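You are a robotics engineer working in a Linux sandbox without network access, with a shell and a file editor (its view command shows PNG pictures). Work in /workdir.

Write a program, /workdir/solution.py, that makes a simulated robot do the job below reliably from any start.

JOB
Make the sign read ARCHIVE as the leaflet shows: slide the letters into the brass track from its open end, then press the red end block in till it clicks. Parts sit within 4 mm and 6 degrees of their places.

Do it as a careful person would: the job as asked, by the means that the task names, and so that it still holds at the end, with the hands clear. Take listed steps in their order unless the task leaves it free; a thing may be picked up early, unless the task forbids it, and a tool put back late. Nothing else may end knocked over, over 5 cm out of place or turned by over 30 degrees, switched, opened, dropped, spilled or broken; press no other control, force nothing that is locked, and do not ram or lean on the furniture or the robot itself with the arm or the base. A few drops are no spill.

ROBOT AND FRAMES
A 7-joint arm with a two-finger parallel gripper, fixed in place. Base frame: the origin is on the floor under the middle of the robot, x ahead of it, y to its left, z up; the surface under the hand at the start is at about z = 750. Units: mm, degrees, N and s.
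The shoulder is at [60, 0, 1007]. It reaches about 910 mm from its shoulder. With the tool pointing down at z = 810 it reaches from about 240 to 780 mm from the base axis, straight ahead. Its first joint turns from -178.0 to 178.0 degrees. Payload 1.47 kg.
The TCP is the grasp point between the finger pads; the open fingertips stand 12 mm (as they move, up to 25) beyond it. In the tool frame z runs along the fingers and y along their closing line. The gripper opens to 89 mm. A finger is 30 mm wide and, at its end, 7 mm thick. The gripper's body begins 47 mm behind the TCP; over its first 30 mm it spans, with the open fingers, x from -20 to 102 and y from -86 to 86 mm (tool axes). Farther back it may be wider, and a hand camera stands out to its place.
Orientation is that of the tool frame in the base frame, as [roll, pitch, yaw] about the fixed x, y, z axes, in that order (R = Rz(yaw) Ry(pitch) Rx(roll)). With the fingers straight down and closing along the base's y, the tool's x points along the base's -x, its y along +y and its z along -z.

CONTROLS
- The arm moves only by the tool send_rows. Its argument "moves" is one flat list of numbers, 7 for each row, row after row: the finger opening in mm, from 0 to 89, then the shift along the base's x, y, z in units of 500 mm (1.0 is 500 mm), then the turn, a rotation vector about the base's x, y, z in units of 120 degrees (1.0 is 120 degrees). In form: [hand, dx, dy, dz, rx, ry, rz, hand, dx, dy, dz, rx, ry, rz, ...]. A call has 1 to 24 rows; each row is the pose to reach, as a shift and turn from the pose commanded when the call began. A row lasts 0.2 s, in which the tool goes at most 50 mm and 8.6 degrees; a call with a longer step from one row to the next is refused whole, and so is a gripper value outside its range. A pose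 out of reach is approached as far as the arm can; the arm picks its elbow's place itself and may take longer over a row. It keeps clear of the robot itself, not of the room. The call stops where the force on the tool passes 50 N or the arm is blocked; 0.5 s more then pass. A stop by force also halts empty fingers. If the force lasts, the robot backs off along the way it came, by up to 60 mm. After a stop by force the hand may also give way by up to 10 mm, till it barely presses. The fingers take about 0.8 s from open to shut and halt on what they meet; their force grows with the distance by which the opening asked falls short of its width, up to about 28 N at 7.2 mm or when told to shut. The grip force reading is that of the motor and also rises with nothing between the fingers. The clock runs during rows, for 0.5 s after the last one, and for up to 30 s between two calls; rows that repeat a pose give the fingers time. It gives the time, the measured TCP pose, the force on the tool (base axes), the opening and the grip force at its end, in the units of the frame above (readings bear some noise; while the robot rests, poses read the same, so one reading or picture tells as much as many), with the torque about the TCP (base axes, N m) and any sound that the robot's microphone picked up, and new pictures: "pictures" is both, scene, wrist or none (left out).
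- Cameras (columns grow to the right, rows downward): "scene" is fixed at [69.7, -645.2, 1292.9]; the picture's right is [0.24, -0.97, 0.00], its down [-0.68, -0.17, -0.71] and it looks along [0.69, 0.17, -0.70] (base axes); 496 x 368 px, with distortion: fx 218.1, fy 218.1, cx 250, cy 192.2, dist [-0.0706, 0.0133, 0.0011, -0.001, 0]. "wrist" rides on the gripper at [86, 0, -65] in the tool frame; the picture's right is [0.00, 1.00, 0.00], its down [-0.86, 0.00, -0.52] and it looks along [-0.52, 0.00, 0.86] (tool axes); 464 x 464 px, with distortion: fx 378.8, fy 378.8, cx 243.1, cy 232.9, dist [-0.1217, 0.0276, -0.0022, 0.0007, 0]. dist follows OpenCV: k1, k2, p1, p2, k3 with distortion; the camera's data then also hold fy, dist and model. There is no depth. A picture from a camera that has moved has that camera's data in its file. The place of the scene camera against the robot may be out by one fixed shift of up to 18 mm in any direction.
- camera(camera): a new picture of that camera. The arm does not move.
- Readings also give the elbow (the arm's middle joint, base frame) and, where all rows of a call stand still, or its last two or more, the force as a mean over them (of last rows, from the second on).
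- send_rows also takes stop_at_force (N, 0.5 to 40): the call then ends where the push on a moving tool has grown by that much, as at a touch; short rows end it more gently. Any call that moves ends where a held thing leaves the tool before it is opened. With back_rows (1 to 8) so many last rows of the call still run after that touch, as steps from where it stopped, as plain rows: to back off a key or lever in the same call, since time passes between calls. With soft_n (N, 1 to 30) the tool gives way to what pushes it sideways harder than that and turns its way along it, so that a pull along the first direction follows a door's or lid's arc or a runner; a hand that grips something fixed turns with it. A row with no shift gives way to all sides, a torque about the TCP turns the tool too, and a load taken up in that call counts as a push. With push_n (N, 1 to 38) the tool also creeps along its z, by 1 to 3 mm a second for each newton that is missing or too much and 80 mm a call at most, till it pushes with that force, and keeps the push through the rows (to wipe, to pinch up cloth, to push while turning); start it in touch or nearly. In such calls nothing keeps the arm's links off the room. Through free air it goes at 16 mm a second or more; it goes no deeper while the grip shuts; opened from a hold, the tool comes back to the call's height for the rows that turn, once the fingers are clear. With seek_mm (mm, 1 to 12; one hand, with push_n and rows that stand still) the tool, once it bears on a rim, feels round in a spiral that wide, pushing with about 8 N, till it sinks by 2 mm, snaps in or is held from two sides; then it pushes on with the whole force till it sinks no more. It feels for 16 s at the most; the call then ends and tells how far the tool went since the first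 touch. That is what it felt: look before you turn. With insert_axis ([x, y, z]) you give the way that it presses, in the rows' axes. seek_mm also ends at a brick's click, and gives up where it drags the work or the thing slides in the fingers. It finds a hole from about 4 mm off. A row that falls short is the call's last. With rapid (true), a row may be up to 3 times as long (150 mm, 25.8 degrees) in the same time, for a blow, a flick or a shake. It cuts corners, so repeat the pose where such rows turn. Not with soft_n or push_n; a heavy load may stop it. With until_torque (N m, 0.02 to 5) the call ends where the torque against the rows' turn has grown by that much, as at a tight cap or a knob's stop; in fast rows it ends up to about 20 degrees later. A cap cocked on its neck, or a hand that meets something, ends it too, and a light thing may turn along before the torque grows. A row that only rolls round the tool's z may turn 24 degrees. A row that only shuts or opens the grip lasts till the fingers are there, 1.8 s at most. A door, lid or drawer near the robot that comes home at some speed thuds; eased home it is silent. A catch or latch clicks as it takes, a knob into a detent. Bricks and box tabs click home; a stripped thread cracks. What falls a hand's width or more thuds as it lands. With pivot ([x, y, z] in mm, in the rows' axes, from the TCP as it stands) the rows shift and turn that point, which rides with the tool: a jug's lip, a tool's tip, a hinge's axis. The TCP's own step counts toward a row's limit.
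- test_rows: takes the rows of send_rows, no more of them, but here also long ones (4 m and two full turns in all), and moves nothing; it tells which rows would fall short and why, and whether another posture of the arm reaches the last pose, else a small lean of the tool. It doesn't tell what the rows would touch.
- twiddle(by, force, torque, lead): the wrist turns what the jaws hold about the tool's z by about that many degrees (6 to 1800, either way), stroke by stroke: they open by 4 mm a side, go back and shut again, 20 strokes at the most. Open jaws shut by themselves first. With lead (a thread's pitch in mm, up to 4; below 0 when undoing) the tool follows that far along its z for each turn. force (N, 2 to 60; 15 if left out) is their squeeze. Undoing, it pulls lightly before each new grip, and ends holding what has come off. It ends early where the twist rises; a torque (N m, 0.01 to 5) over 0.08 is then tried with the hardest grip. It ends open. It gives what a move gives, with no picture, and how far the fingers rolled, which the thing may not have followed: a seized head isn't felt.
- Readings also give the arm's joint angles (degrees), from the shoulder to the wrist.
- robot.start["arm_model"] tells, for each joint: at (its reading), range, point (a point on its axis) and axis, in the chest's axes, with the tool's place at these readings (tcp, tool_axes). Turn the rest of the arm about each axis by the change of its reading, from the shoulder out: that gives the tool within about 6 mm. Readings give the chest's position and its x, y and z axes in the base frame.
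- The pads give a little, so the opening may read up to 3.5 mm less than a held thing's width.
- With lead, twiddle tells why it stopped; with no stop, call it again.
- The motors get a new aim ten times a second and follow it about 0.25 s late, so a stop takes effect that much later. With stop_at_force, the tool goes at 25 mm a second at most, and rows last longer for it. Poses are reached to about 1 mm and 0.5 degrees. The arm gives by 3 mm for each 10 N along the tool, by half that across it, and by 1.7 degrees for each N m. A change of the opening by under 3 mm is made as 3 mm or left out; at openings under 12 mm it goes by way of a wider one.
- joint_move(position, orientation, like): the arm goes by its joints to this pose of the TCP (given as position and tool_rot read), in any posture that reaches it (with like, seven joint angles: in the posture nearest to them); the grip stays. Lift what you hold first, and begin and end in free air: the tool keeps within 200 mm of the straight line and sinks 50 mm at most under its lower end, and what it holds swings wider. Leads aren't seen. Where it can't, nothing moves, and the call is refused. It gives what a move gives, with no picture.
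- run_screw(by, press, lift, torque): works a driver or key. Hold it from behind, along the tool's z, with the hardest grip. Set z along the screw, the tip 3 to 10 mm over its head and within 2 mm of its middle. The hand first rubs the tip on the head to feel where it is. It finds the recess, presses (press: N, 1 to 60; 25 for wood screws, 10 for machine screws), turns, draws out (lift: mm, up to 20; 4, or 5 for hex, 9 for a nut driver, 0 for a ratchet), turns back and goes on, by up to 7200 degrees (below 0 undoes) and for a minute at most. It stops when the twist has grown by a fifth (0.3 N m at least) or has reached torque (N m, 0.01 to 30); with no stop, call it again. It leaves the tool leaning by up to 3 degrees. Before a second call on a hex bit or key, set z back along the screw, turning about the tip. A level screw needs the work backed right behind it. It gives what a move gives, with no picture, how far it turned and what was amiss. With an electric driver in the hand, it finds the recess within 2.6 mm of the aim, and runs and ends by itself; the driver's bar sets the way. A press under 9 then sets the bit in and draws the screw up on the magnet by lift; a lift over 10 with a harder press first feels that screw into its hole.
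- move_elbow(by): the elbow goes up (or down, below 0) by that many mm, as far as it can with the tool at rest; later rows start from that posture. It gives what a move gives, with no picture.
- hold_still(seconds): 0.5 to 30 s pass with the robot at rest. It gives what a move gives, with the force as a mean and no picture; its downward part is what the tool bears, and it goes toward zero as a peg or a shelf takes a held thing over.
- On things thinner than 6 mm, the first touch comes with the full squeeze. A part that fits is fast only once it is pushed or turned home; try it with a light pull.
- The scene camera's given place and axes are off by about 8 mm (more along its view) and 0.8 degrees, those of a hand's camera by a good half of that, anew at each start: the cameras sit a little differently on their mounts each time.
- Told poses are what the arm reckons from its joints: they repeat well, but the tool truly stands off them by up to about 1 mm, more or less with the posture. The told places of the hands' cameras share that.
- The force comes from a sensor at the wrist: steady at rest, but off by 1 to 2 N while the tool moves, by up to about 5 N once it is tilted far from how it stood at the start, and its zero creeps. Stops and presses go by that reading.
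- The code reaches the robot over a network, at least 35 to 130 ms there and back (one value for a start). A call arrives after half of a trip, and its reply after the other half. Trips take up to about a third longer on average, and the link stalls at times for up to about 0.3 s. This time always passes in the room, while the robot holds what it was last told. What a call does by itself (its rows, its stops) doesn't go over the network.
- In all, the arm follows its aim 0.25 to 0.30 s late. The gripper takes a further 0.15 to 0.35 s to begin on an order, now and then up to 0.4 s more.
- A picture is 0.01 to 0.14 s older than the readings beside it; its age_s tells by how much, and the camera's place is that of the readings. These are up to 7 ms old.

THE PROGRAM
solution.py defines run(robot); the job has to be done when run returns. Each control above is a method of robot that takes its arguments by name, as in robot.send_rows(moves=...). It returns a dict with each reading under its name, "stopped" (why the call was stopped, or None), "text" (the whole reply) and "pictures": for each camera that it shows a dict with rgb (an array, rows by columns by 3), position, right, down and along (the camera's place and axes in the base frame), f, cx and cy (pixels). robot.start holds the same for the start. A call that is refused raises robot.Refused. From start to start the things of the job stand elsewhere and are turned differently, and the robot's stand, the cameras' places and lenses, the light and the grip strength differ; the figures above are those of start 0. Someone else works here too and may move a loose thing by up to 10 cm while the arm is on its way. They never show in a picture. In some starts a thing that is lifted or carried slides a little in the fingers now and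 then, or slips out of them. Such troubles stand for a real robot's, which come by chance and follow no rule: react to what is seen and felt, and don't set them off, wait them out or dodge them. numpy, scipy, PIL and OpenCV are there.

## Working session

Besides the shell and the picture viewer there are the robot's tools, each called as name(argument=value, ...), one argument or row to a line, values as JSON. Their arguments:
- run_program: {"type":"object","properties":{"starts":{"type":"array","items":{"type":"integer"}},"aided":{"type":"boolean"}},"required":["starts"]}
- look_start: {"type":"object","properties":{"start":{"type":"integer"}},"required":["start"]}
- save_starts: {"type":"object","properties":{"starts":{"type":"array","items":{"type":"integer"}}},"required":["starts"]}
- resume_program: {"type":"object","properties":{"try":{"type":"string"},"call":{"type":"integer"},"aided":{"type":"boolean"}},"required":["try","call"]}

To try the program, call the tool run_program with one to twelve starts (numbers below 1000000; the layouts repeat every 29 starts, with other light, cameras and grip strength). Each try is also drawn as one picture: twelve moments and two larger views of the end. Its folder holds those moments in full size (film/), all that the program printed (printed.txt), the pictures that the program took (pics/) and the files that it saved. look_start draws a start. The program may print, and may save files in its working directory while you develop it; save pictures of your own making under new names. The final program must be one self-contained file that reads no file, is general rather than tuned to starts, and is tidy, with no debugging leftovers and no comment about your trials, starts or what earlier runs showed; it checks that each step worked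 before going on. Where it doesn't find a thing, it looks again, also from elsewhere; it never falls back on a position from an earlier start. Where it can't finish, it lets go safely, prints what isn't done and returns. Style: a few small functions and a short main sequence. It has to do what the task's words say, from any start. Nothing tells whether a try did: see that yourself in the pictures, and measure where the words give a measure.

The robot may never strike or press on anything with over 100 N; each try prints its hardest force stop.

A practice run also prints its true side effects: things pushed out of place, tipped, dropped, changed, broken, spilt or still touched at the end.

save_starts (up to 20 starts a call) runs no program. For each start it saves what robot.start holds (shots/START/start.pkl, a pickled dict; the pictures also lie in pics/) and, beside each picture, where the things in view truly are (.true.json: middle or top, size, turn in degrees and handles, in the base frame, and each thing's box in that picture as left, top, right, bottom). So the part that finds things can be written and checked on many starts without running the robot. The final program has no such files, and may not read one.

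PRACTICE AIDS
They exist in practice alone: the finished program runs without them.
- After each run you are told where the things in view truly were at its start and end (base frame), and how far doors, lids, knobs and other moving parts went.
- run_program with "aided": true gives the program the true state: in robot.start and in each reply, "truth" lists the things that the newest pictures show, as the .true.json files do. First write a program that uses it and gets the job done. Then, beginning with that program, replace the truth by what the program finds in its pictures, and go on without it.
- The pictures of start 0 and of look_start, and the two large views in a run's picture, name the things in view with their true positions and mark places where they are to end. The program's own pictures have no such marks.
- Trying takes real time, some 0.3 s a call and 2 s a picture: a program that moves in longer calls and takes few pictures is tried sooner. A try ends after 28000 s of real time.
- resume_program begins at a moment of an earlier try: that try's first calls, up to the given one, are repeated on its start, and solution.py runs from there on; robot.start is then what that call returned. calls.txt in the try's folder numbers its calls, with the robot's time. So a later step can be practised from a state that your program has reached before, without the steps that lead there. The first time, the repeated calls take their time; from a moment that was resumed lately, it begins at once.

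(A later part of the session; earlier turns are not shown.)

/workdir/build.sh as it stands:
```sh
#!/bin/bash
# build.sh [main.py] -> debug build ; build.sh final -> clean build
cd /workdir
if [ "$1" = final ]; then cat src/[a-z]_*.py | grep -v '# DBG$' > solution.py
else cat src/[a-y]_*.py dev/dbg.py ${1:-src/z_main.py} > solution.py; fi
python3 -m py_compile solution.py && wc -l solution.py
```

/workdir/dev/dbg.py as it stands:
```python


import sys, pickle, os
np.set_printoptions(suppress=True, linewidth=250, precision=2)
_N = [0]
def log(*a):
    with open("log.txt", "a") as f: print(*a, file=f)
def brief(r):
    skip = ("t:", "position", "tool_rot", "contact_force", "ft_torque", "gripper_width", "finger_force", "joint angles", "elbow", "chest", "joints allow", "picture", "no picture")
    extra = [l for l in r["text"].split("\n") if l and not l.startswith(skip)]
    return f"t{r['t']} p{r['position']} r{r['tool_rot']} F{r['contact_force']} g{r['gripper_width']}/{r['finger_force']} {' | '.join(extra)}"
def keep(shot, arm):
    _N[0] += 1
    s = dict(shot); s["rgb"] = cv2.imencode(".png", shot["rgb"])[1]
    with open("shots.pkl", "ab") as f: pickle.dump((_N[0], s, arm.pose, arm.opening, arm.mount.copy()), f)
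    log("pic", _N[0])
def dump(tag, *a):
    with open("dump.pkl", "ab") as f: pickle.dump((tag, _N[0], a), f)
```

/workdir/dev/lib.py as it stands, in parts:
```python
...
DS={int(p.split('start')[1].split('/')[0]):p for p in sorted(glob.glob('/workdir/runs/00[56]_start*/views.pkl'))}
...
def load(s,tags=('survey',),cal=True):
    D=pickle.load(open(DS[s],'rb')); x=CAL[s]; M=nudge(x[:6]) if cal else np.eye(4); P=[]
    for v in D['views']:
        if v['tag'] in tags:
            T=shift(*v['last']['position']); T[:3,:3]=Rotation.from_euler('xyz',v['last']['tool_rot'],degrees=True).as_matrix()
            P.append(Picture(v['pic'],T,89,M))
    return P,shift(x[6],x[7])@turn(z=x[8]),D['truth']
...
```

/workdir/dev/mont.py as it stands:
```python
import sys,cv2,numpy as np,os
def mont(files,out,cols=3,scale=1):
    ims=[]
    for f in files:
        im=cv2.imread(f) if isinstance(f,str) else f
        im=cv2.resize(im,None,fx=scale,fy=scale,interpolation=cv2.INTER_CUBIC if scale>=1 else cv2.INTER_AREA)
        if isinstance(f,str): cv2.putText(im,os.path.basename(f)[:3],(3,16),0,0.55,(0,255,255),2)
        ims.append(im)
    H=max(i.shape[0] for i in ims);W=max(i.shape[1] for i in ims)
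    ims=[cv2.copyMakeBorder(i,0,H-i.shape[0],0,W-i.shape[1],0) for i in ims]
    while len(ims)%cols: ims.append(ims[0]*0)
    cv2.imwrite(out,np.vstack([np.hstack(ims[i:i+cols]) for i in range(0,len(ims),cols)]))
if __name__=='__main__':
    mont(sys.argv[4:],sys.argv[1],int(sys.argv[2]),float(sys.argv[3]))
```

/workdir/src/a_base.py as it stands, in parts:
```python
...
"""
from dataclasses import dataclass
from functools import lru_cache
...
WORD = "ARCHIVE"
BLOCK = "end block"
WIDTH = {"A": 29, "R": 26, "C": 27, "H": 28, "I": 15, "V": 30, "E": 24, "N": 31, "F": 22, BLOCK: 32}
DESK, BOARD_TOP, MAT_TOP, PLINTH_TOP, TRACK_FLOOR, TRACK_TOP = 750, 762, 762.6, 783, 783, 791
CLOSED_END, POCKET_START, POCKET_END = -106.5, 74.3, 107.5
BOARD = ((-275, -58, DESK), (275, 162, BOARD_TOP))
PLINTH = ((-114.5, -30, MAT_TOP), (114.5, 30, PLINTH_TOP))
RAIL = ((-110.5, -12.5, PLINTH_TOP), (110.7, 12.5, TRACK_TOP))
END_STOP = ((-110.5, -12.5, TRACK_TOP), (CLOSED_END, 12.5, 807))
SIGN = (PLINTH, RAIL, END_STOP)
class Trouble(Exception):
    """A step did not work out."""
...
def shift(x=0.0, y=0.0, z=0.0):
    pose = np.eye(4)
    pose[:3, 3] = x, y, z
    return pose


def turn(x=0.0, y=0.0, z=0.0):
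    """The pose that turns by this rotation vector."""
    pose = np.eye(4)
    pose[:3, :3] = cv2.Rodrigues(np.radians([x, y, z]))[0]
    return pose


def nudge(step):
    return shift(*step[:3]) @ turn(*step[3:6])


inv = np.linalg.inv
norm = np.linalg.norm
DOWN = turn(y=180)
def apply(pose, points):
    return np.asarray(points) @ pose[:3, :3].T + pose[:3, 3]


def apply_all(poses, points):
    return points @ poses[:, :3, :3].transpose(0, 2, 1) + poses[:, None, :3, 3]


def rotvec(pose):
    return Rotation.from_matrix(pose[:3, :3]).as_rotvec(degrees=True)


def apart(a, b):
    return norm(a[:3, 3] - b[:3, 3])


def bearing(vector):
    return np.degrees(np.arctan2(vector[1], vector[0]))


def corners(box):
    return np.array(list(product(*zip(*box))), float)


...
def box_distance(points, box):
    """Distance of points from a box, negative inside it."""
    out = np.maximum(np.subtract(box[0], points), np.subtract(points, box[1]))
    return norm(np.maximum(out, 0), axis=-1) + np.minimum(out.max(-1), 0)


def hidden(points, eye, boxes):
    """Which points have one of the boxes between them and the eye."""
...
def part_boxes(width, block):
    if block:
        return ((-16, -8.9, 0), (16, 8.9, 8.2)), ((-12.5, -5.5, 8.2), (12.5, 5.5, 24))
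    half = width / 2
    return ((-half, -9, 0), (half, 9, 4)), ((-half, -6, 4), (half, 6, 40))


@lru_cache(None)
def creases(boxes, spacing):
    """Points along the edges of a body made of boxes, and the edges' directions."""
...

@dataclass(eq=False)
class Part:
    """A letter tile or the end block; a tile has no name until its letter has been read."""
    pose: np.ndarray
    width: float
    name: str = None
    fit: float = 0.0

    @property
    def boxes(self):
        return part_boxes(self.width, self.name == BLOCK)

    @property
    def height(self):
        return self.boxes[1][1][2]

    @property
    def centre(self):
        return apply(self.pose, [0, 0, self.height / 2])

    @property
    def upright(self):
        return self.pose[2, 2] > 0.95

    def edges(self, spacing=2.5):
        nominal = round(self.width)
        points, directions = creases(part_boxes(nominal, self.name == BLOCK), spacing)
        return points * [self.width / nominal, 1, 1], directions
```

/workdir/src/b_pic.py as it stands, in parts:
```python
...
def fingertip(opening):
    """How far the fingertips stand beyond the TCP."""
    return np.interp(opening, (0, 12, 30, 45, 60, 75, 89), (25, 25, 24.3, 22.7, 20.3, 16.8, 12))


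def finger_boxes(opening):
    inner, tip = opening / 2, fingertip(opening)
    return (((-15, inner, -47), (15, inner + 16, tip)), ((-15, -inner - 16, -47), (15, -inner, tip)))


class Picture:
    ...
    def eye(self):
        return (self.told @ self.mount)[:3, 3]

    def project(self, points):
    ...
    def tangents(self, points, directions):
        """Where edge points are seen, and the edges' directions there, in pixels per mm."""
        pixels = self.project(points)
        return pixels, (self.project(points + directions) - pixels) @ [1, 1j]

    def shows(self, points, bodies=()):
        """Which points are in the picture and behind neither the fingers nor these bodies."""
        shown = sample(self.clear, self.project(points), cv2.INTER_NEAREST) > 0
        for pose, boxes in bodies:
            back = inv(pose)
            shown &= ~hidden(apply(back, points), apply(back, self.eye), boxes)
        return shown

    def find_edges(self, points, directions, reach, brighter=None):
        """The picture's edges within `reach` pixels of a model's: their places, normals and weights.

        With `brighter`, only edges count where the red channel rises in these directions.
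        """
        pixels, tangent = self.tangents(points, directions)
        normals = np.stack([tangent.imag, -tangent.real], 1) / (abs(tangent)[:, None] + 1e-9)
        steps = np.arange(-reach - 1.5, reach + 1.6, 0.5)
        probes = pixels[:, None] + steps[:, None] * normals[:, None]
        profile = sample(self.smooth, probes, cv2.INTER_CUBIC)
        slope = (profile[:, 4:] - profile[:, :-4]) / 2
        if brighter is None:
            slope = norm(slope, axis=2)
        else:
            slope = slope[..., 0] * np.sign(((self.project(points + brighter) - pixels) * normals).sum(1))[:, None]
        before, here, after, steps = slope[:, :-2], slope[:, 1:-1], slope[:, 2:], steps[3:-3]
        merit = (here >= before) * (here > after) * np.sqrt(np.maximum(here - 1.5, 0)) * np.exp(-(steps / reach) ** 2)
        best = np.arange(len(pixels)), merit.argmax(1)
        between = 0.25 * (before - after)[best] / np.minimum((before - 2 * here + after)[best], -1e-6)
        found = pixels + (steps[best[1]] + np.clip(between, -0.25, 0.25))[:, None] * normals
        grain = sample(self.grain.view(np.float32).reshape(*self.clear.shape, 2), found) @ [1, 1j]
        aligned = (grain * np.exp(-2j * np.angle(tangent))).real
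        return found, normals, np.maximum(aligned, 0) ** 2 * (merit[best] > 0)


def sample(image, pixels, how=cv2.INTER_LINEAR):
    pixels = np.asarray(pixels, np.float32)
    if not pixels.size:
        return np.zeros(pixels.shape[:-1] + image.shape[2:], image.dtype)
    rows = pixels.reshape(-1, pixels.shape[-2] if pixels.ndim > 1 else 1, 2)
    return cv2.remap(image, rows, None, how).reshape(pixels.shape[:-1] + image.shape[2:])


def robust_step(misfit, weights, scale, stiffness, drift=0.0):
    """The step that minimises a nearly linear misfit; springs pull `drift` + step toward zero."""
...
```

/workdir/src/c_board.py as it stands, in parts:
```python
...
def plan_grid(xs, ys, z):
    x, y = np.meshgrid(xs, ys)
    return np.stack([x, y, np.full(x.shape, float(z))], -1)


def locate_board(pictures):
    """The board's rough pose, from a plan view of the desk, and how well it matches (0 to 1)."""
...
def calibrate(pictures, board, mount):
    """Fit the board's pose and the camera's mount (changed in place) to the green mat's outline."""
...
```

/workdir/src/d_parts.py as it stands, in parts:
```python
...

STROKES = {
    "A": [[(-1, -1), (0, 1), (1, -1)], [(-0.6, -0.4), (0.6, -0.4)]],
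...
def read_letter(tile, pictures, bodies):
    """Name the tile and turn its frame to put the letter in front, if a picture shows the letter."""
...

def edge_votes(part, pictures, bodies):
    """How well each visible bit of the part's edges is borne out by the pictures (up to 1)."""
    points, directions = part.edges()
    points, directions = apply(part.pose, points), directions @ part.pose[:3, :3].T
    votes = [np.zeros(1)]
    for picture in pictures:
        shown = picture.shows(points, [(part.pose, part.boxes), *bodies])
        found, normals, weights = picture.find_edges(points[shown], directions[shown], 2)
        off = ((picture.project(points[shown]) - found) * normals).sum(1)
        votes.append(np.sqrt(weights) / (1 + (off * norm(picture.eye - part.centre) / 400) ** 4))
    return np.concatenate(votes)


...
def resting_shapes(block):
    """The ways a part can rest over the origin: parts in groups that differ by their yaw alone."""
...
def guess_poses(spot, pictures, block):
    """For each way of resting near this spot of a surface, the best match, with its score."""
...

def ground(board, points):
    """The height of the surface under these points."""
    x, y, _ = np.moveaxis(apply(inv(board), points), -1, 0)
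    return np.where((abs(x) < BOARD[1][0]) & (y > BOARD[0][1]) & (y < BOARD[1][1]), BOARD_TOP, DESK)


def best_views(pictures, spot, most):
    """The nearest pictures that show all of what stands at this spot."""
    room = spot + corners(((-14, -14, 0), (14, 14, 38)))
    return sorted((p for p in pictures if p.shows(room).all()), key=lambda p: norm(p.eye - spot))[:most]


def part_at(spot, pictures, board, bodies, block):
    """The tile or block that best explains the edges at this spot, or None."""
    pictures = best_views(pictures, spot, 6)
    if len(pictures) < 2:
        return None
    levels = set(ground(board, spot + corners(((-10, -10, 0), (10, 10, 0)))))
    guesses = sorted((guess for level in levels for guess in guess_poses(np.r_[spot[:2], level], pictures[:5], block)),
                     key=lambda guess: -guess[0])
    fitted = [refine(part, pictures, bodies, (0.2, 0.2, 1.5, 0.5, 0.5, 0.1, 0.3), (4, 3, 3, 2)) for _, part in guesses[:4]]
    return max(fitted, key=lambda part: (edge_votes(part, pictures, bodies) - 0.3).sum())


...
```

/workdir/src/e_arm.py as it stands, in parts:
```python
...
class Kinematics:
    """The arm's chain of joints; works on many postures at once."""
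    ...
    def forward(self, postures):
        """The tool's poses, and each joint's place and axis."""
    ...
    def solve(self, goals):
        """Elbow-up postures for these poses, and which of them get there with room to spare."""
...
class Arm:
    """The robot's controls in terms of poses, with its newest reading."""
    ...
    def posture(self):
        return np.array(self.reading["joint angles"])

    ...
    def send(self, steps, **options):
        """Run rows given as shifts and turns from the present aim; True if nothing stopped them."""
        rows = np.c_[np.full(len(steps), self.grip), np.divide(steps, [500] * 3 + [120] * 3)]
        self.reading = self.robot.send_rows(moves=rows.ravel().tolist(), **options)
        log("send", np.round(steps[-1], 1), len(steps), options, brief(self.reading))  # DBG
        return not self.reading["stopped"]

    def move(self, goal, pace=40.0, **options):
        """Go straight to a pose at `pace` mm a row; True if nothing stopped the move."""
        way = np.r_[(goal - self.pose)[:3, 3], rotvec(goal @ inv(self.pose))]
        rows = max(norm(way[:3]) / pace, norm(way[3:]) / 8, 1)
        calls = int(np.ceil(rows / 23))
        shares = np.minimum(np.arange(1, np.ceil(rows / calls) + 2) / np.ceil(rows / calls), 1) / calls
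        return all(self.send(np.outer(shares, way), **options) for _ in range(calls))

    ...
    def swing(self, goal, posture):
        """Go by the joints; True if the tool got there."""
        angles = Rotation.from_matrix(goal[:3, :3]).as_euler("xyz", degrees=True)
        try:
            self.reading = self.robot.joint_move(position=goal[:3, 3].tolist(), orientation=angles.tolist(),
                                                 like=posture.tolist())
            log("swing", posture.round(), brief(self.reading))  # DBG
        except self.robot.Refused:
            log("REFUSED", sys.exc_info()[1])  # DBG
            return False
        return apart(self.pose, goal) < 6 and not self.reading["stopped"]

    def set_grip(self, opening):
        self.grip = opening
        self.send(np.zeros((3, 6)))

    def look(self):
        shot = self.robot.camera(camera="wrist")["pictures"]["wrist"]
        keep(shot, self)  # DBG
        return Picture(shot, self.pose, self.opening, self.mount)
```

View /workdir/pics/a.png

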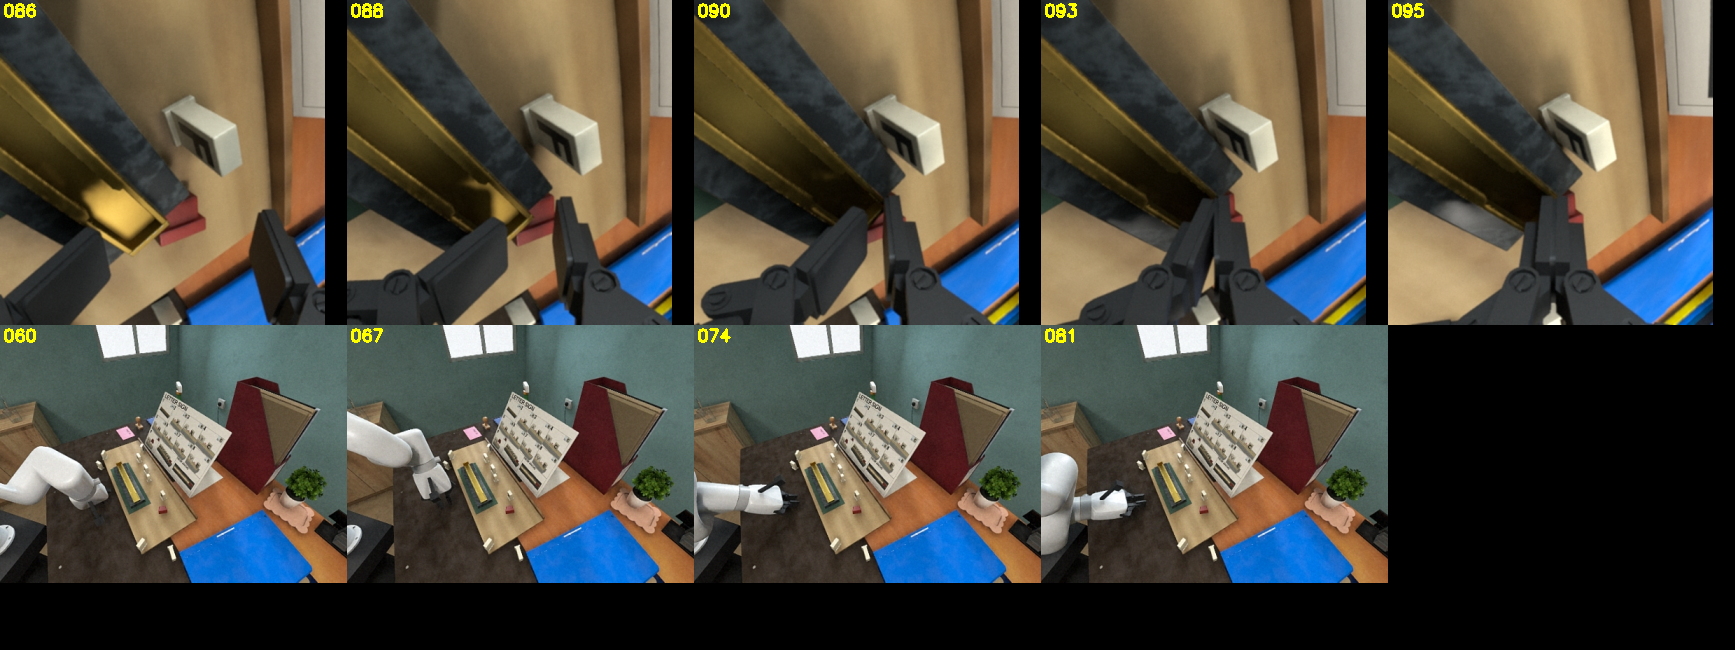

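View /workdir/runs/007_start0/film.png

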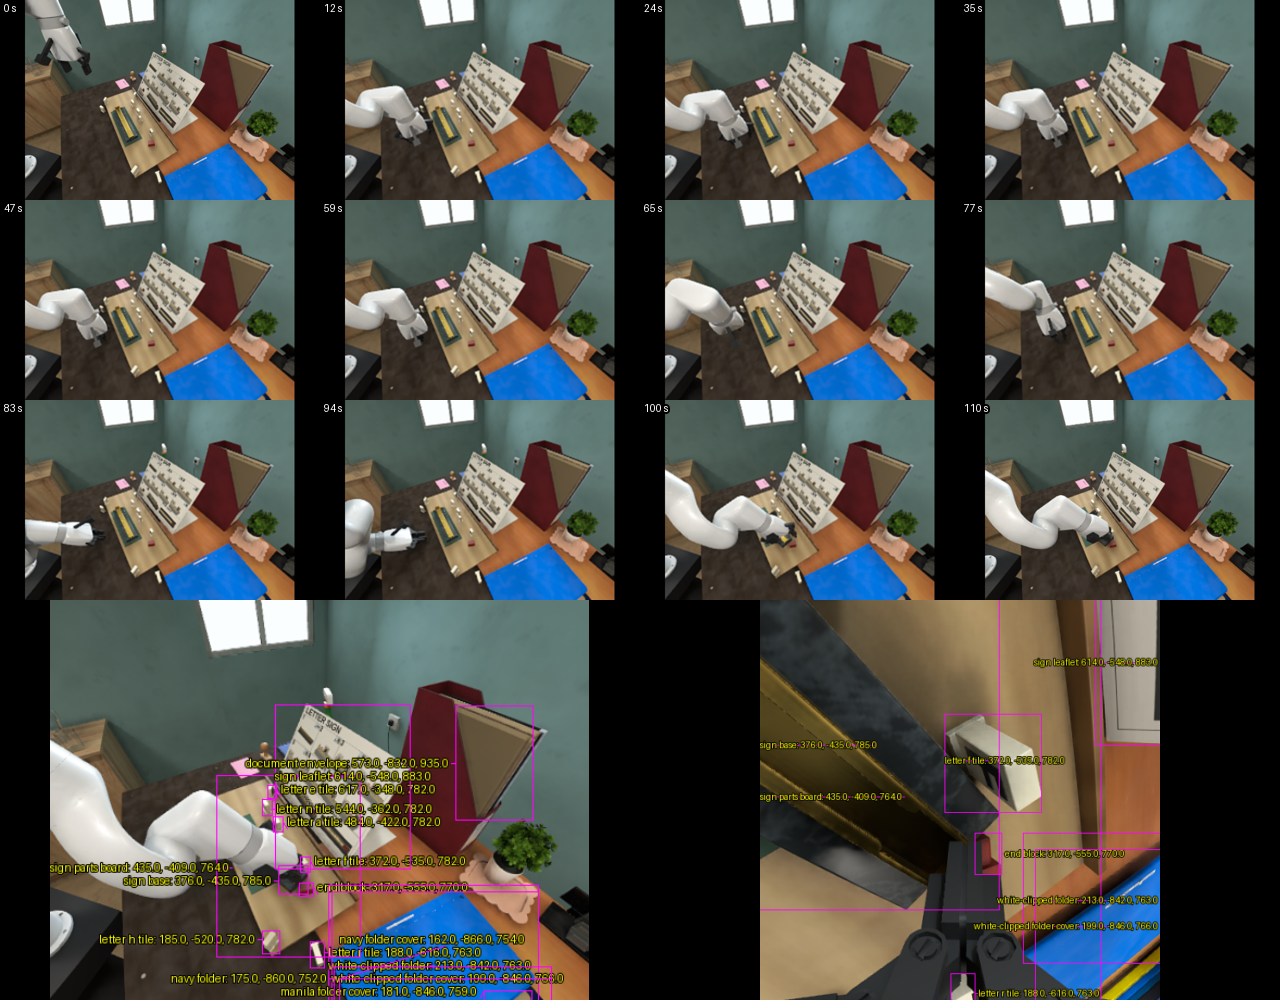

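```bash
cd /workdir; cat > dev/x2.py <<'E'
def run(robot):
    a=Arm.__new__(Arm); a.robot=robot; a.reading=robot.start; a.grip=25; a.mount=np.eye(4)
    log('Q',a.posture, 'arm_model' in robot.start)
    a.move(shift(z=150)@a.pose)
    a.swing(shift(300,-300,1020)@turn(z=135)@DOWN,np.array([-50,0,0,120,0,60,0.])); log('Q',a.posture)
    T=shift(330,-440,880)@turn(z=45)@DOWN
    a.swing(shift(z=60)@T,np.array([-60,15,0,110,0,55,75.])); a.move(T); log('Q',a.posture)
    for g in (89,45,30,12): a.set_grip(g); a.look()
    for ax in ([.707,-.707,0],[.707,.707,0]):
        c=0; p0=a.pose
        for d in [.25]*8+[-.25]*10:
            c+=d; a.send([[*(np.array(ax)*d),0,0,0]]*2); log('R',c,((a.pose-p0)@[0,0,50,1])[:3]@turn(z=-45)[:3,:3],a.posture)
    for k in range(12):
        G=shift(0,0,-10*(k%2))@shift(*np.random.randn(2))@T; es=[]
        for i in range(5):
            e=(G-a.pose)[:3,3] if i==0 else ((G-a.pose)@[0,0,50,1])[:3]*.6
            a.send([[*e,0,0,0]]*2); es.append(norm(((G-a.pose)@[0,0,50,1])[:2]))
        log('S',np.array(es))
E
./build.sh dev/x2.py
```

```text
657 solution.py
```

resume_program(
  try="runs/007_start0",
  call=68,
  aided=true,
)

```text
start 0: the program ran to its end; ended at 210 s after 108 calls; force stops 0; side effects: none; picture: runs/008_start0/film.png
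truly, at the start (base frame, mm): letter a tile middle [484.0, -421.0, 782.0], turned -135.0 degrees; letter r tile middle [188.0, -616.0, 763.0], turned -148.0 degrees; letter c tile middle [465.0, -188.0, 770.0], turned 71.0 degrees; letter h tile middle [185.0, -518.0, 782.0], turned 161.0 degrees; letter i tile middle [439.0, -449.0, 782.0], turned -141.0 degrees; letter v tile middle [524.0, -180.0, 782.0], turned -166.0 degrees; letter e tile middle [617.0, -347.0, 782.0], turned 6.0 degrees; end block middle [320.0, -546.0, 770.0], turned 114.0 degrees; sign base middle [398.0, -370.0, 785.0], turned -135.0 degrees; letter n tile middle [545.0, -361.0, 782.0], turned -135.0 degrees; sign parts board middle [435.0, -407.0, 764.0], turned -135.0 degrees; letter f tile middle [371.0, -534.0, 782.0], turned -135.0 degrees; sign leaflet middle [614.0, -548.0, 883.0], turned -133.0 degrees
truly, at the end (base frame, mm): letter a tile middle [484.0, -421.0, 782.0], turned -135.0 degrees; letter r tile middle [188.0, -616.0, 763.0], turned -148.0 degrees; letter c tile middle [465.0, -188.0, 770.0], turned 71.0 degrees; letter h tile middle [185.0, -518.0, 782.0], turned 161.0 degrees; letter i tile middle [439.0, -449.0, 782.0], turned -141.0 degrees; letter v tile middle [524.0, -180.0, 782.0], turned -166.0 degrees; letter e tile middle [617.0, -347.0, 782.0], turned 6.0 degrees; end block middle [320.0, -546.0, 770.0], turned 114.0 degrees; sign base middle [398.0, -370.0, 785.0], turned -135.0 degrees; letter f tile middle [371.0, -534.0, 782.0], turned -135.0 degrees; sign parts board middle [435.0, -407.0, 764.0], turned -135.0 degrees; letter n tile middle [545.0, -361.0, 782.0], turned -135.0 degrees; sign leaflet middle [614.0, -548.0, 883.0], turned -133.0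 degrees; white-clipped folder middle [213.0, -842.0, 763.0], turned -143.0 degrees; white-clipped folder cover middle [199.0, -846.0, 766.0], turned to -0.0 degrees (shut 0.0, open 182.0); manila folder cover middle [181.0, -846.0, 759.0], turned to -0.0 degrees (shut 0.0, open 182.0)
truly, parts that move: white-clipped folder cover turns from 0 (shut) to 182 (open) degrees: -0 at the start, -0 to -0 on the way, -0 at the end; manila folder cover turns from 0 (shut) to 182 (open) degrees: -0 at the start, -0 to -0 on the way, -0 at the end
```

```bash
cd /workdir; d=$(ls -d runs/* | tail -1); echo $d; grep -E "^(Q|S) " $d/log.txt; grep "^R" $d/log.txt | head -18;  grep "^R" $d/log.txt | tail -18 | cut -d']' -f1 | tr '\n' ';'; python3 dev/mont.py pics/a.png 4 0.8 $(ls $d/pics/*wrist.png | tail -4); cd dev; python3 - $d <<'E'
exec(open('lib.py').read())
K=Kinematics(pickle.load(open('../shots/0/start.pkl','rb')))
q0=np.array(open('../'+sys.argv[1]+'/log.txt').readline().split('[')[1].split(']')[0].split(),float)
Q=np.linspace(q0,[-70.4,30.67,0.06,94.76,0,54.55,-140.29],11); T=K.forward(Q)[0]; print(np.c_[T[:,:3,3],Rotation.from_matrix(T[:,:3,:3]).as_euler('xyz',degrees=True)].round())
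E
```

```text
runs/008_start0
Q [-60.7  20.6  -1.7 177.1 -16.1 -77.2  -4.7] True
Q [-48.3 -18.2  -2.6 126.6  -0.8  71.5  -5.5]
Q [-56.8  14.3  -1.8 113.9   0.6  51.8  76. ]
S [0.72 0.63 0.81 0.74 0.95]
S [1.19 0.66 0.4  0.42 0.42]
S [0.79 0.78 0.89 0.56 0.78]
S [0.97 0.29 0.22 0.66 0.78]
S [0.74 0.52 0.39 0.95 0.36]
S [0.76 0.52 0.48 1.07 0.78]
S [0.41 0.49 1.06 0.76 0.75]
S [0.29 0.23 0.23 0.29 0.2 ]
S [0.65 0.61 0.55 0.95 0.75]
S [0.97 0.72 0.86 0.42 0.99]
S [0.9  0.47 0.4  1.07 0.61]
S [0.94 1.07 0.4  0.47 0.66]
R 0.25 [0. 0. 0.] [-56.7  14.3  -1.8 114.    0.6  51.8  76. ]
R 0.5 [0. 0. 0.] [-56.7  14.3  -1.8 114.    0.6  51.8  76. ]
R 0.75 [0. 0. 0.] [-56.7  14.3  -1.8 114.    0.6  51.8  76. ]
R 1.0 [ 1.27  0.42 -0.1 ] [-56.7  14.5  -1.8 113.6   0.6  51.9  76.1]
R 1.25 [ 1.13  0.42 -0.1 ] [-56.7  14.5  -1.8 113.7   0.6  51.9  76.1]
R 1.5 [ 1.2   0.35 -0.1 ] [-56.7  14.5  -1.8 113.7   0.6  51.9  76.1]
R 1.75 [ 1.2   0.35 -0.1 ] [-56.7  14.5  -1.8 113.7   0.6  51.9  76.1]
R 2.0 [ 2.12 -0.28 -0.2 ] [-56.7  14.7  -1.9 113.4   0.6  51.9  76.1]
R 1.75 [1.2  0.35 0.  ] [-56.7  14.5  -1.9 113.7   0.6  51.9  76.1]
R 1.5 [1.27 0.28 0.  ] [-56.7  14.5  -1.9 113.6   0.6  51.9  76.1]
R 1.25 [1.27 0.28 0.  ] [-56.7  14.5  -1.9 113.6   0.6  51.9  76.1]
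R 1.0 [1.27 0.28 0.  ] [-56.7  14.5  -1.9 113.6   0.6  51.9  76.1]
R 0.75 [-0.3   0.07 -0.2 ] [-56.7  14.3  -1.9 114.    0.6  51.8  76. ]
R 0.5 [-0.07  0.07 -0.1 ] [-56.7  14.3  -1.9 113.9   0.6  51.8  76. ]
R 0.25 [-0.07  0.07 -0.1 ] [-56.7  14.3  -1.9 114.    0.6  51.8  76. ]
R 0.0 [-0.14  0.14 -0.1 ] [-56.7  14.3  -1.9 114.    0.6  51.8  76. ]
R -0.25 [-0.14  0.14 -0.1 ] [-56.7  14.3  -1.9 114.    0.6  51.8  76. ]
R -0.5 [-0.99  0.57  0.1 ] [-56.7  14.2  -1.9 114.2   0.6  51.7  76.1]
R 0.25 [ 0.07 -0.07 -0.1 ;R 0.5 [ 0.07 -0.07  0.  ;R 0.75 [ 0.07 -0.07  0.  ;R 1.0 [ 0.71  0.99 -0.3 ;R 1.25 [ 0.64  0.92 -0.3 ;R 1.5 [-0.28  1.27 -0.2 ;R 1.75 [-0.3  1.2 -0.3;R 2.0 [ 0.49  2.19 -0.3 ;R 1.75 [ 0.35  2.05 -0.3 ;R 1.5 [-0.35  1.2  -0.4 ;R 1.25 [-0.28  1.27 -0.4 ;R 1.0 [-0.28  1.27 -0.4 ;R 0.75 [ 0.71  0.57 -0.5 ;R 0.5 [-0.07 -0.21 -0.2 ;R 0.25 [-0.07 -0.21 -0.2 ;R 0.0 [-0.07 -0.21 -0.2 ;R -0.25 [-0.07 -0.21 -0.2 ;R -0.5 [-0.35 -0.92 -0.4 ;[[ 291. -289.  856. -180.  -60.  -45.]
 [ 299. -334.  825.  160.  -51.  -22.]
 [ 303. -378.  801.  150.  -39.   -9.]
 [ 302. -420.  784.  147.  -27.    1.]
 [ 299. -458.  774.  148.  -15.    8.]
 [ 293. -491.  771.  151.   -6.   16.]
 [ 286. -518.  775.  156.    1.   25.]
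 [ 279. -539.  785.  163.    6.   35.]
 [ 272. -553.  801.  170.    7.   47.]
 [ 266. -560.  823.  176.    5.   58.]
 [ 260. -560.  850.  180.   -0.   70.]]
```

View /workdir/pics/a.png

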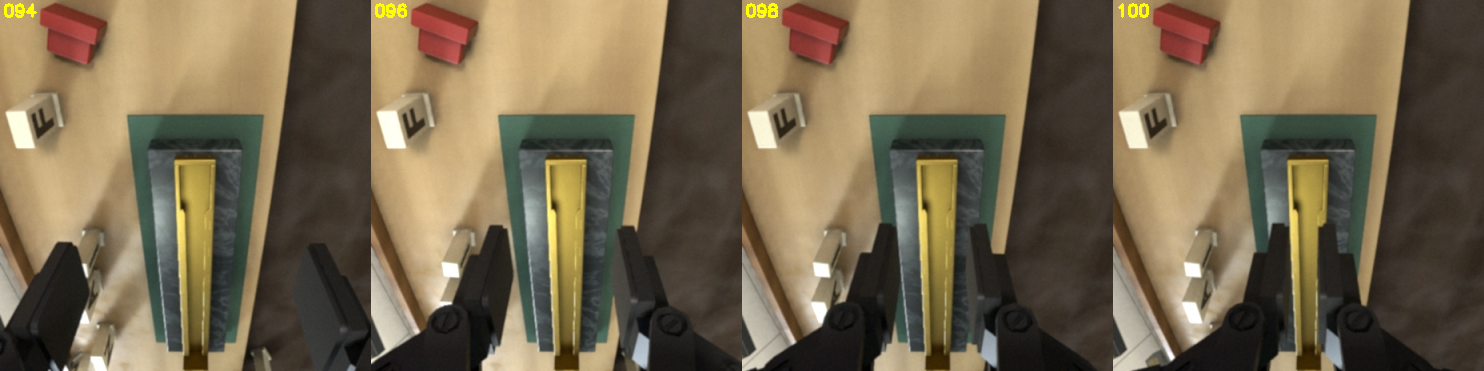

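```bash
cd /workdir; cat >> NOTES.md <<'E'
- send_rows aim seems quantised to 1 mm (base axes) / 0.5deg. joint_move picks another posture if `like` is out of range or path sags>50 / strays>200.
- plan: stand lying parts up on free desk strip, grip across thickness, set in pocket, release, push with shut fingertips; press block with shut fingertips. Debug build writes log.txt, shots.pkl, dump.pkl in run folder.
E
cd src; python3 - <<'E'
import re
s=open('b_pic.py').read()
s=s.replace("(25, 25, 24.3, 22.7, 20.3, 16.8, 12)","(24.4, 25, 24.9, 23.5, 21.1, 17.1, 12.2)")
s=s.replace('''    return (((-15, inner, -47), (15, inner + 16, tip)), ((-15, -inner - 16, -47), (15, -inner, tip)))''',
'''    right = [((-15, inner, tip - 14), (15, inner + 8, tip)), ((-15, inner, tip - 32), (15, inner + 13, tip - 14)),
             ((-16, inner, tip - 50), (16, inner + 30, tip - 32)), ((-18, inner, -60), (18, inner + 46, tip - 50))]
    return right + [((x0, -y1, z0), (x1, -y0, z1)) for (x0, y0, z0), (x1, y1, z1) in right]''')
open('b_pic.py','w').write(s)

s=open('a_base.py').read()
s=s.replace("from dataclasses import dataclass","from dataclasses import dataclass, field, replace")
s=s.replace("PLINTH = ((","BOARD_RIM = ((-275, 150, BOARD_TOP), (275, 162, 778))\nPLINTH = ((",1)
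s+='''

@dataclass
class Bench:
    """What is known of the desk."""
    board: np.ndarray
    track: np.ndarray
    loose: list = field(default_factory=list)
    placed: list = field(default_factory=list)
    clutter: list = field(default_factory=list)

    def slot(self, name):
        """The part as it is to sit in the finished sign."""
        if name == BLOCK:
            return self.in_pocket(name)
        x = CLOSED_END + sum(WIDTH[letter] for letter in WORD[:WORD.index(name)]) + WIDTH[name] / 2
        return Part(self.track @ shift(x, 0, TRACK_FLOOR), WIDTH[name], name)

    def in_pocket(self, name):
        return Part(self.track @ shift((POCKET_START + POCKET_END) / 2, 0, TRACK_FLOOR), WIDTH[name], name)

    def fixtures(self):
        """Bodies, as (pose, boxes), that a part may rest on."""
        return [(self.board, (BOARD, BOARD_RIM)), (self.track, SIGN), *self.clutter]

    def bodies(self, but=None):
        """All bodies on the desk, less the part that is at `but`."""
        parts = self.loose + [self.slot(name) for name in self.placed]
        return self.fixtures() + [(part.pose, part.boxes) for part in parts
                                  if but is None or norm(part.centre - but.centre) > 10]

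    def ground(self, points):
        """The height of the surface under these points."""
        level = np.full(np.shape(points)[:-1], float(DESK))
        for pose, boxes in self.fixtures():
            flat = apply(inv(pose), points)[..., :2]
            for low, high in boxes[:2]:
                level = np.maximum(level, high[2] * (box_distance(flat, (low[:2], high[:2])) < 0))
        return level
'''
open('a_base.py','w').write(s)

s=open('d_parts.py').read()
a=s.index('def edge_votes'); b=s.index('@lru_cache(None)\ndef resting_shapes')
s=s[:a]+'''def match_edges(thing, pictures, bodies, reach):
    """Per picture: the thing's visible edge points and directions, and the edges found near them."""
    points, directions = thing.edges()
    for picture in pictures:
        shown = picture.shows(apply(thing.pose, points), [(thing.pose, thing.boxes), *bodies])
        yield (picture, points[shown], directions[shown], *picture.find_edges(
            apply(thing.pose, points[shown]), directions[shown] @ thing.pose[:3, :3].T, reach))


def edge_votes(thing, pictures, bodies):
    """For each of the thing's axes: how many visible edge points the pictures bear out, and of how many."""
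    votes, counts = np.zeros(3), np.zeros(3)
    for picture, points, directions, found, normals, weights in match_edges(thing, pictures, bodies, 2):
        off = ((picture.project(apply(thing.pose, points)) - found) * normals).sum(1)
        votes += np.sqrt(weights) / (1 + (off * norm(picture.eye - thing.centre) / 400) ** 4) @ directions
        counts += directions.sum(0)
    return votes, counts


def refine(thing, pictures, bodies, stiffness, reaches=(4, 3, 2), frame=np.eye(4)):
    """The thing, fitted to the pictures' edges. Stiffness: along and about the frame's axes, and in width."""
    thing, drift = replace(thing), np.zeros(7)
    for reach in reaches:
        matches = list(match_edges(thing, pictures, bodies, reach))
        pivot = shift(*thing.centre - frame[:3, 3]) @ frame

        def misfit(step):
            pose, stretch = pivot @ nudge(step) @ inv(pivot) @ thing.pose, [1 + step[6] / thing.width, 1, 1]
            return np.concatenate([((picture.project(apply(pose, points * stretch)) - found) * normals).sum(1)
                                   for picture, points, _, found, normals, _ in matches])

        step = robust_step(misfit, np.concatenate([match[-1] for match in matches]), reach / 3, stiffness, drift)
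        drift += step
        thing.pose = pivot @ nudge(step) @ inv(pivot) @ thing.pose
        if not thing.name:
            thing.width = float(np.clip(thing.width + step[6], 14, 32))
    votes, counts = edge_votes(thing, pictures, bodies)
    thing.fit, thing.evidence = np.median(votes / (counts + 3)), (votes - 0.3 * counts).sum()
    thing.dbg2 = votes / (counts + 3)  # DBG
    return thing


'''+s[b:]
a=s.index('def ground('); b=s.index('def best_views')
s=s[:a]+s[b:]
a=s.index('def part_at'); 
s=s[:a]+'''def part_at(spot, pictures, bench, bodies, block):
    """The tile or block that explains the edges at this spot, or None."""
    near = best_views(pictures, np.r_[spot[:2], bench.ground(spot)], 6)
    if len(near) < 2:
        return None
    levels = set(bench.ground(spot + corners(((-10, -10, 0), (10, 10, 0)))))
    guesses = sorted((guess for level in levels for guess in guess_poses(np.r_[spot[:2], level], near[:5], block)),
                     key=lambda guess: -guess[0])
    part = max((refine(part, near, bodies, RESTING[:6] + (50 if block else 0.3,), (4, 3, 3, 2))
                for _, part in guesses[:4]), key=lambda part: part.evidence)
    if not block:
        read_letter(part, pictures, bodies)
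    log("cand", apply(inv(bench.board), part.centre).round(), part.name, round(part.width, 1), "up", part.pose[2, :3], "fit", part.dbg2, round(part.evidence), len(near), getattr(part, "dbg", ""))  # DBG
    return part if part.fit > (0.35 if part.name else 0.5) else None


def colour_maps(picture):
    """How ivory, how red and how blue each pixel is."""
    red, green, blue = np.moveaxis(np.log(picture.smooth + 8), -1, 0)
    ivory = cv2.morphologyEx(picture.smooth.min(2), cv2.MORPH_CLOSE, np.ones((9, 9))) / 255
    return np.dstack([ivory, np.clip(red - green - 1.5 * abs(green - blue), 0, 0.8), blue - red])


def agreed_colours(pictures, grid):
    """The colour values that most pictures reach at these points; 0 where under two of them see."""
    stack = np.sort([np.where(picture.shows(grid)[..., None], sample(colour_maps(picture), picture.project(grid)), np.inf)
                     for picture in pictures], 0)
    count = np.isfinite(stack).sum(0)
    return np.float32(np.where(count > 1, np.take_along_axis(stack, count[None] // 4, 0)[0], 0))


def desk_grid(bench, z):
    return apply(bench.board, plan_grid(np.arange(-510, 511, 3), np.arange(-330, 181, 3), z))


def likely_spots(pictures, bench, block):
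    """Places where the pictures agree on a small patch of the part's colour above the surface."""
    grid = desk_grid(bench, 0)
    grid[..., 2] = bench.ground(grid)
    strength = 0.0
    for height in (18,) if block else (15, 27, 40):
        plan = agreed_colours(pictures, grid + [0, 0, height])[..., int(block)].copy()
        plan -= cv2.morphologyEx(plan, cv2.MORPH_OPEN, np.ones((17, 17)))
        strength = np.maximum(strength, cv2.GaussianBlur(plan, (0, 0), 2) - cv2.GaussianBlur(plan, (0, 0), 8))
    strength = cv2.GaussianBlur(strength, (0, 0), 1.5)
    peaks = (strength == maximum_filter(strength, 9)) & (strength > 0.06)
    return grid[peaks][np.argsort(-strength[peaks])][:30]


def find_clutter(pictures, bench):
    """Boxes round the blue folders that lie beside the board."""
    grid = desk_grid(bench, FOLDER_TOP)
    count, labels = cv2.connectedComponents(np.uint8(agreed_colours(pictures, grid)[..., 2] > 0.7))
    patches = [np.float32(grid[labels == label][:, :2]) for label in range(1, count)]
    outlines = [cv2.minAreaRect(patch) for patch in patches if len(patch) > 300]
    return [(shift(*middle) @ turn(z=yaw), (((-a / 2 - 3, -b / 2 - 3, DESK), (a / 2 + 3, b / 2 + 3, FOLDER_TOP)),))
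            for middle, (a, b), yaw in outlines]


def overlaps(part, bodies):
    points = apply(part.pose, np.vstack([part.edges()[0], [0, 0, part.height / 2]]))
    return any((box_distance(apply(inv(pose), points), box) < -3.5).any() for pose, boxes in bodies for box in boxes)


def find_parts(pictures, bench):
    """Add the loose parts that these pictures show to the bench."""
    found = [part_at(spot, pictures, bench, bench.bodies(), block)
             for block in (False, True) for spot in likely_spots(pictures, bench, block)]
    for part in sorted(filter(None, found), key=lambda part: (not part.name, -part.evidence)):
        known = bench.placed + [other.name for other in bench.loose if other.name]
        solid = replace(bench, clutter=[]).bodies()
        if part.name not in known and not overlaps(part, solid):
            bench.loose.append(part)
    log("PARTS", [(p.name, round(p.width), p.centre.round().tolist(), round(float(p.fit), 2)) for p in bench.loose])  # DBG


@dataclass
class Sign:
    """The plinth and its brass track, as a thing to fit to pictures."""
    pose: np.ndarray
    fit: float = 0.0
    evidence: float = 0.0
    name, width, boxes = "sign", 229, SIGN

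    @property
    def centre(self):
        return apply(self.pose, [POCKET_START, 0, TRACK_TOP])

    @staticmethod
    @lru_cache(None)
    def edges(spacing=3):
        pocket = (POCKET_START, -9.7, TRACK_FLOOR), (POCKET_END, 9.7, TRACK_TOP)
        lips = (CLOSED_END, -6.7, TRACK_FLOOR), (POCKET_START - 4, 6.7, TRACK_TOP)
        rims = []
        for box in (PLINTH, RAIL, END_STOP, pocket, lips):
            points, directions = creases((box,), spacing)
            closed = (directions[:, 0] > 0) | (abs(points[:, 0]) > 100)
            rims.append(np.c_[points, directions][closed & (points[:, 2] == box[1][2])])
        return np.hsplit(np.vstack(rims), 2)


def search_sign(pictures, bench):
    """The sign's best pose anywhere near its last one."""
    points, directions = Sign.edges(16)
    offsets = plan_grid(*[np.arange(-114, 115, 3)] * 2, 0).reshape(-1, 1, 3)
    guesses = []
    for yaw in np.arange(-45, 46, 1.5):
        pose, score = bench.track @ turn(z=yaw), 0.0
        for picture in best_views(pictures, apply(bench.track, [0, 0, MAT_TOP]), 6):
            pixels, tangent = picture.tangents(apply(pose, points) + offsets, directions @ pose[:3, :3].T)
            score += picture.alignment(pixels, tangent).sum(1)
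        guesses.append((score.max(), Sign(shift(*offsets[score.argmax(), 0]) @ pose)))
    return max((refine(sign, pictures, [], LEVEL, (6, 4, 3, 2)) for _, sign in sorted(guesses, key=lambda g: -g[0])[:4]),
               key=lambda sign: sign.evidence)
'''
s=s.replace('STROKES = {','''RESTING = (0.2, 0.2, 1.5, 0.5, 0.5, 0.1, 50)
LEVEL = (0.2, 0.2, 1.5, 300, 300, 1, 300)
IN_HAND = (0.5, 1, 0.5, 10, 0.5, 10, 50)

STROKES = {''',1)
open('d_parts.py','w').write(s)

s=open('a_base.py').read()
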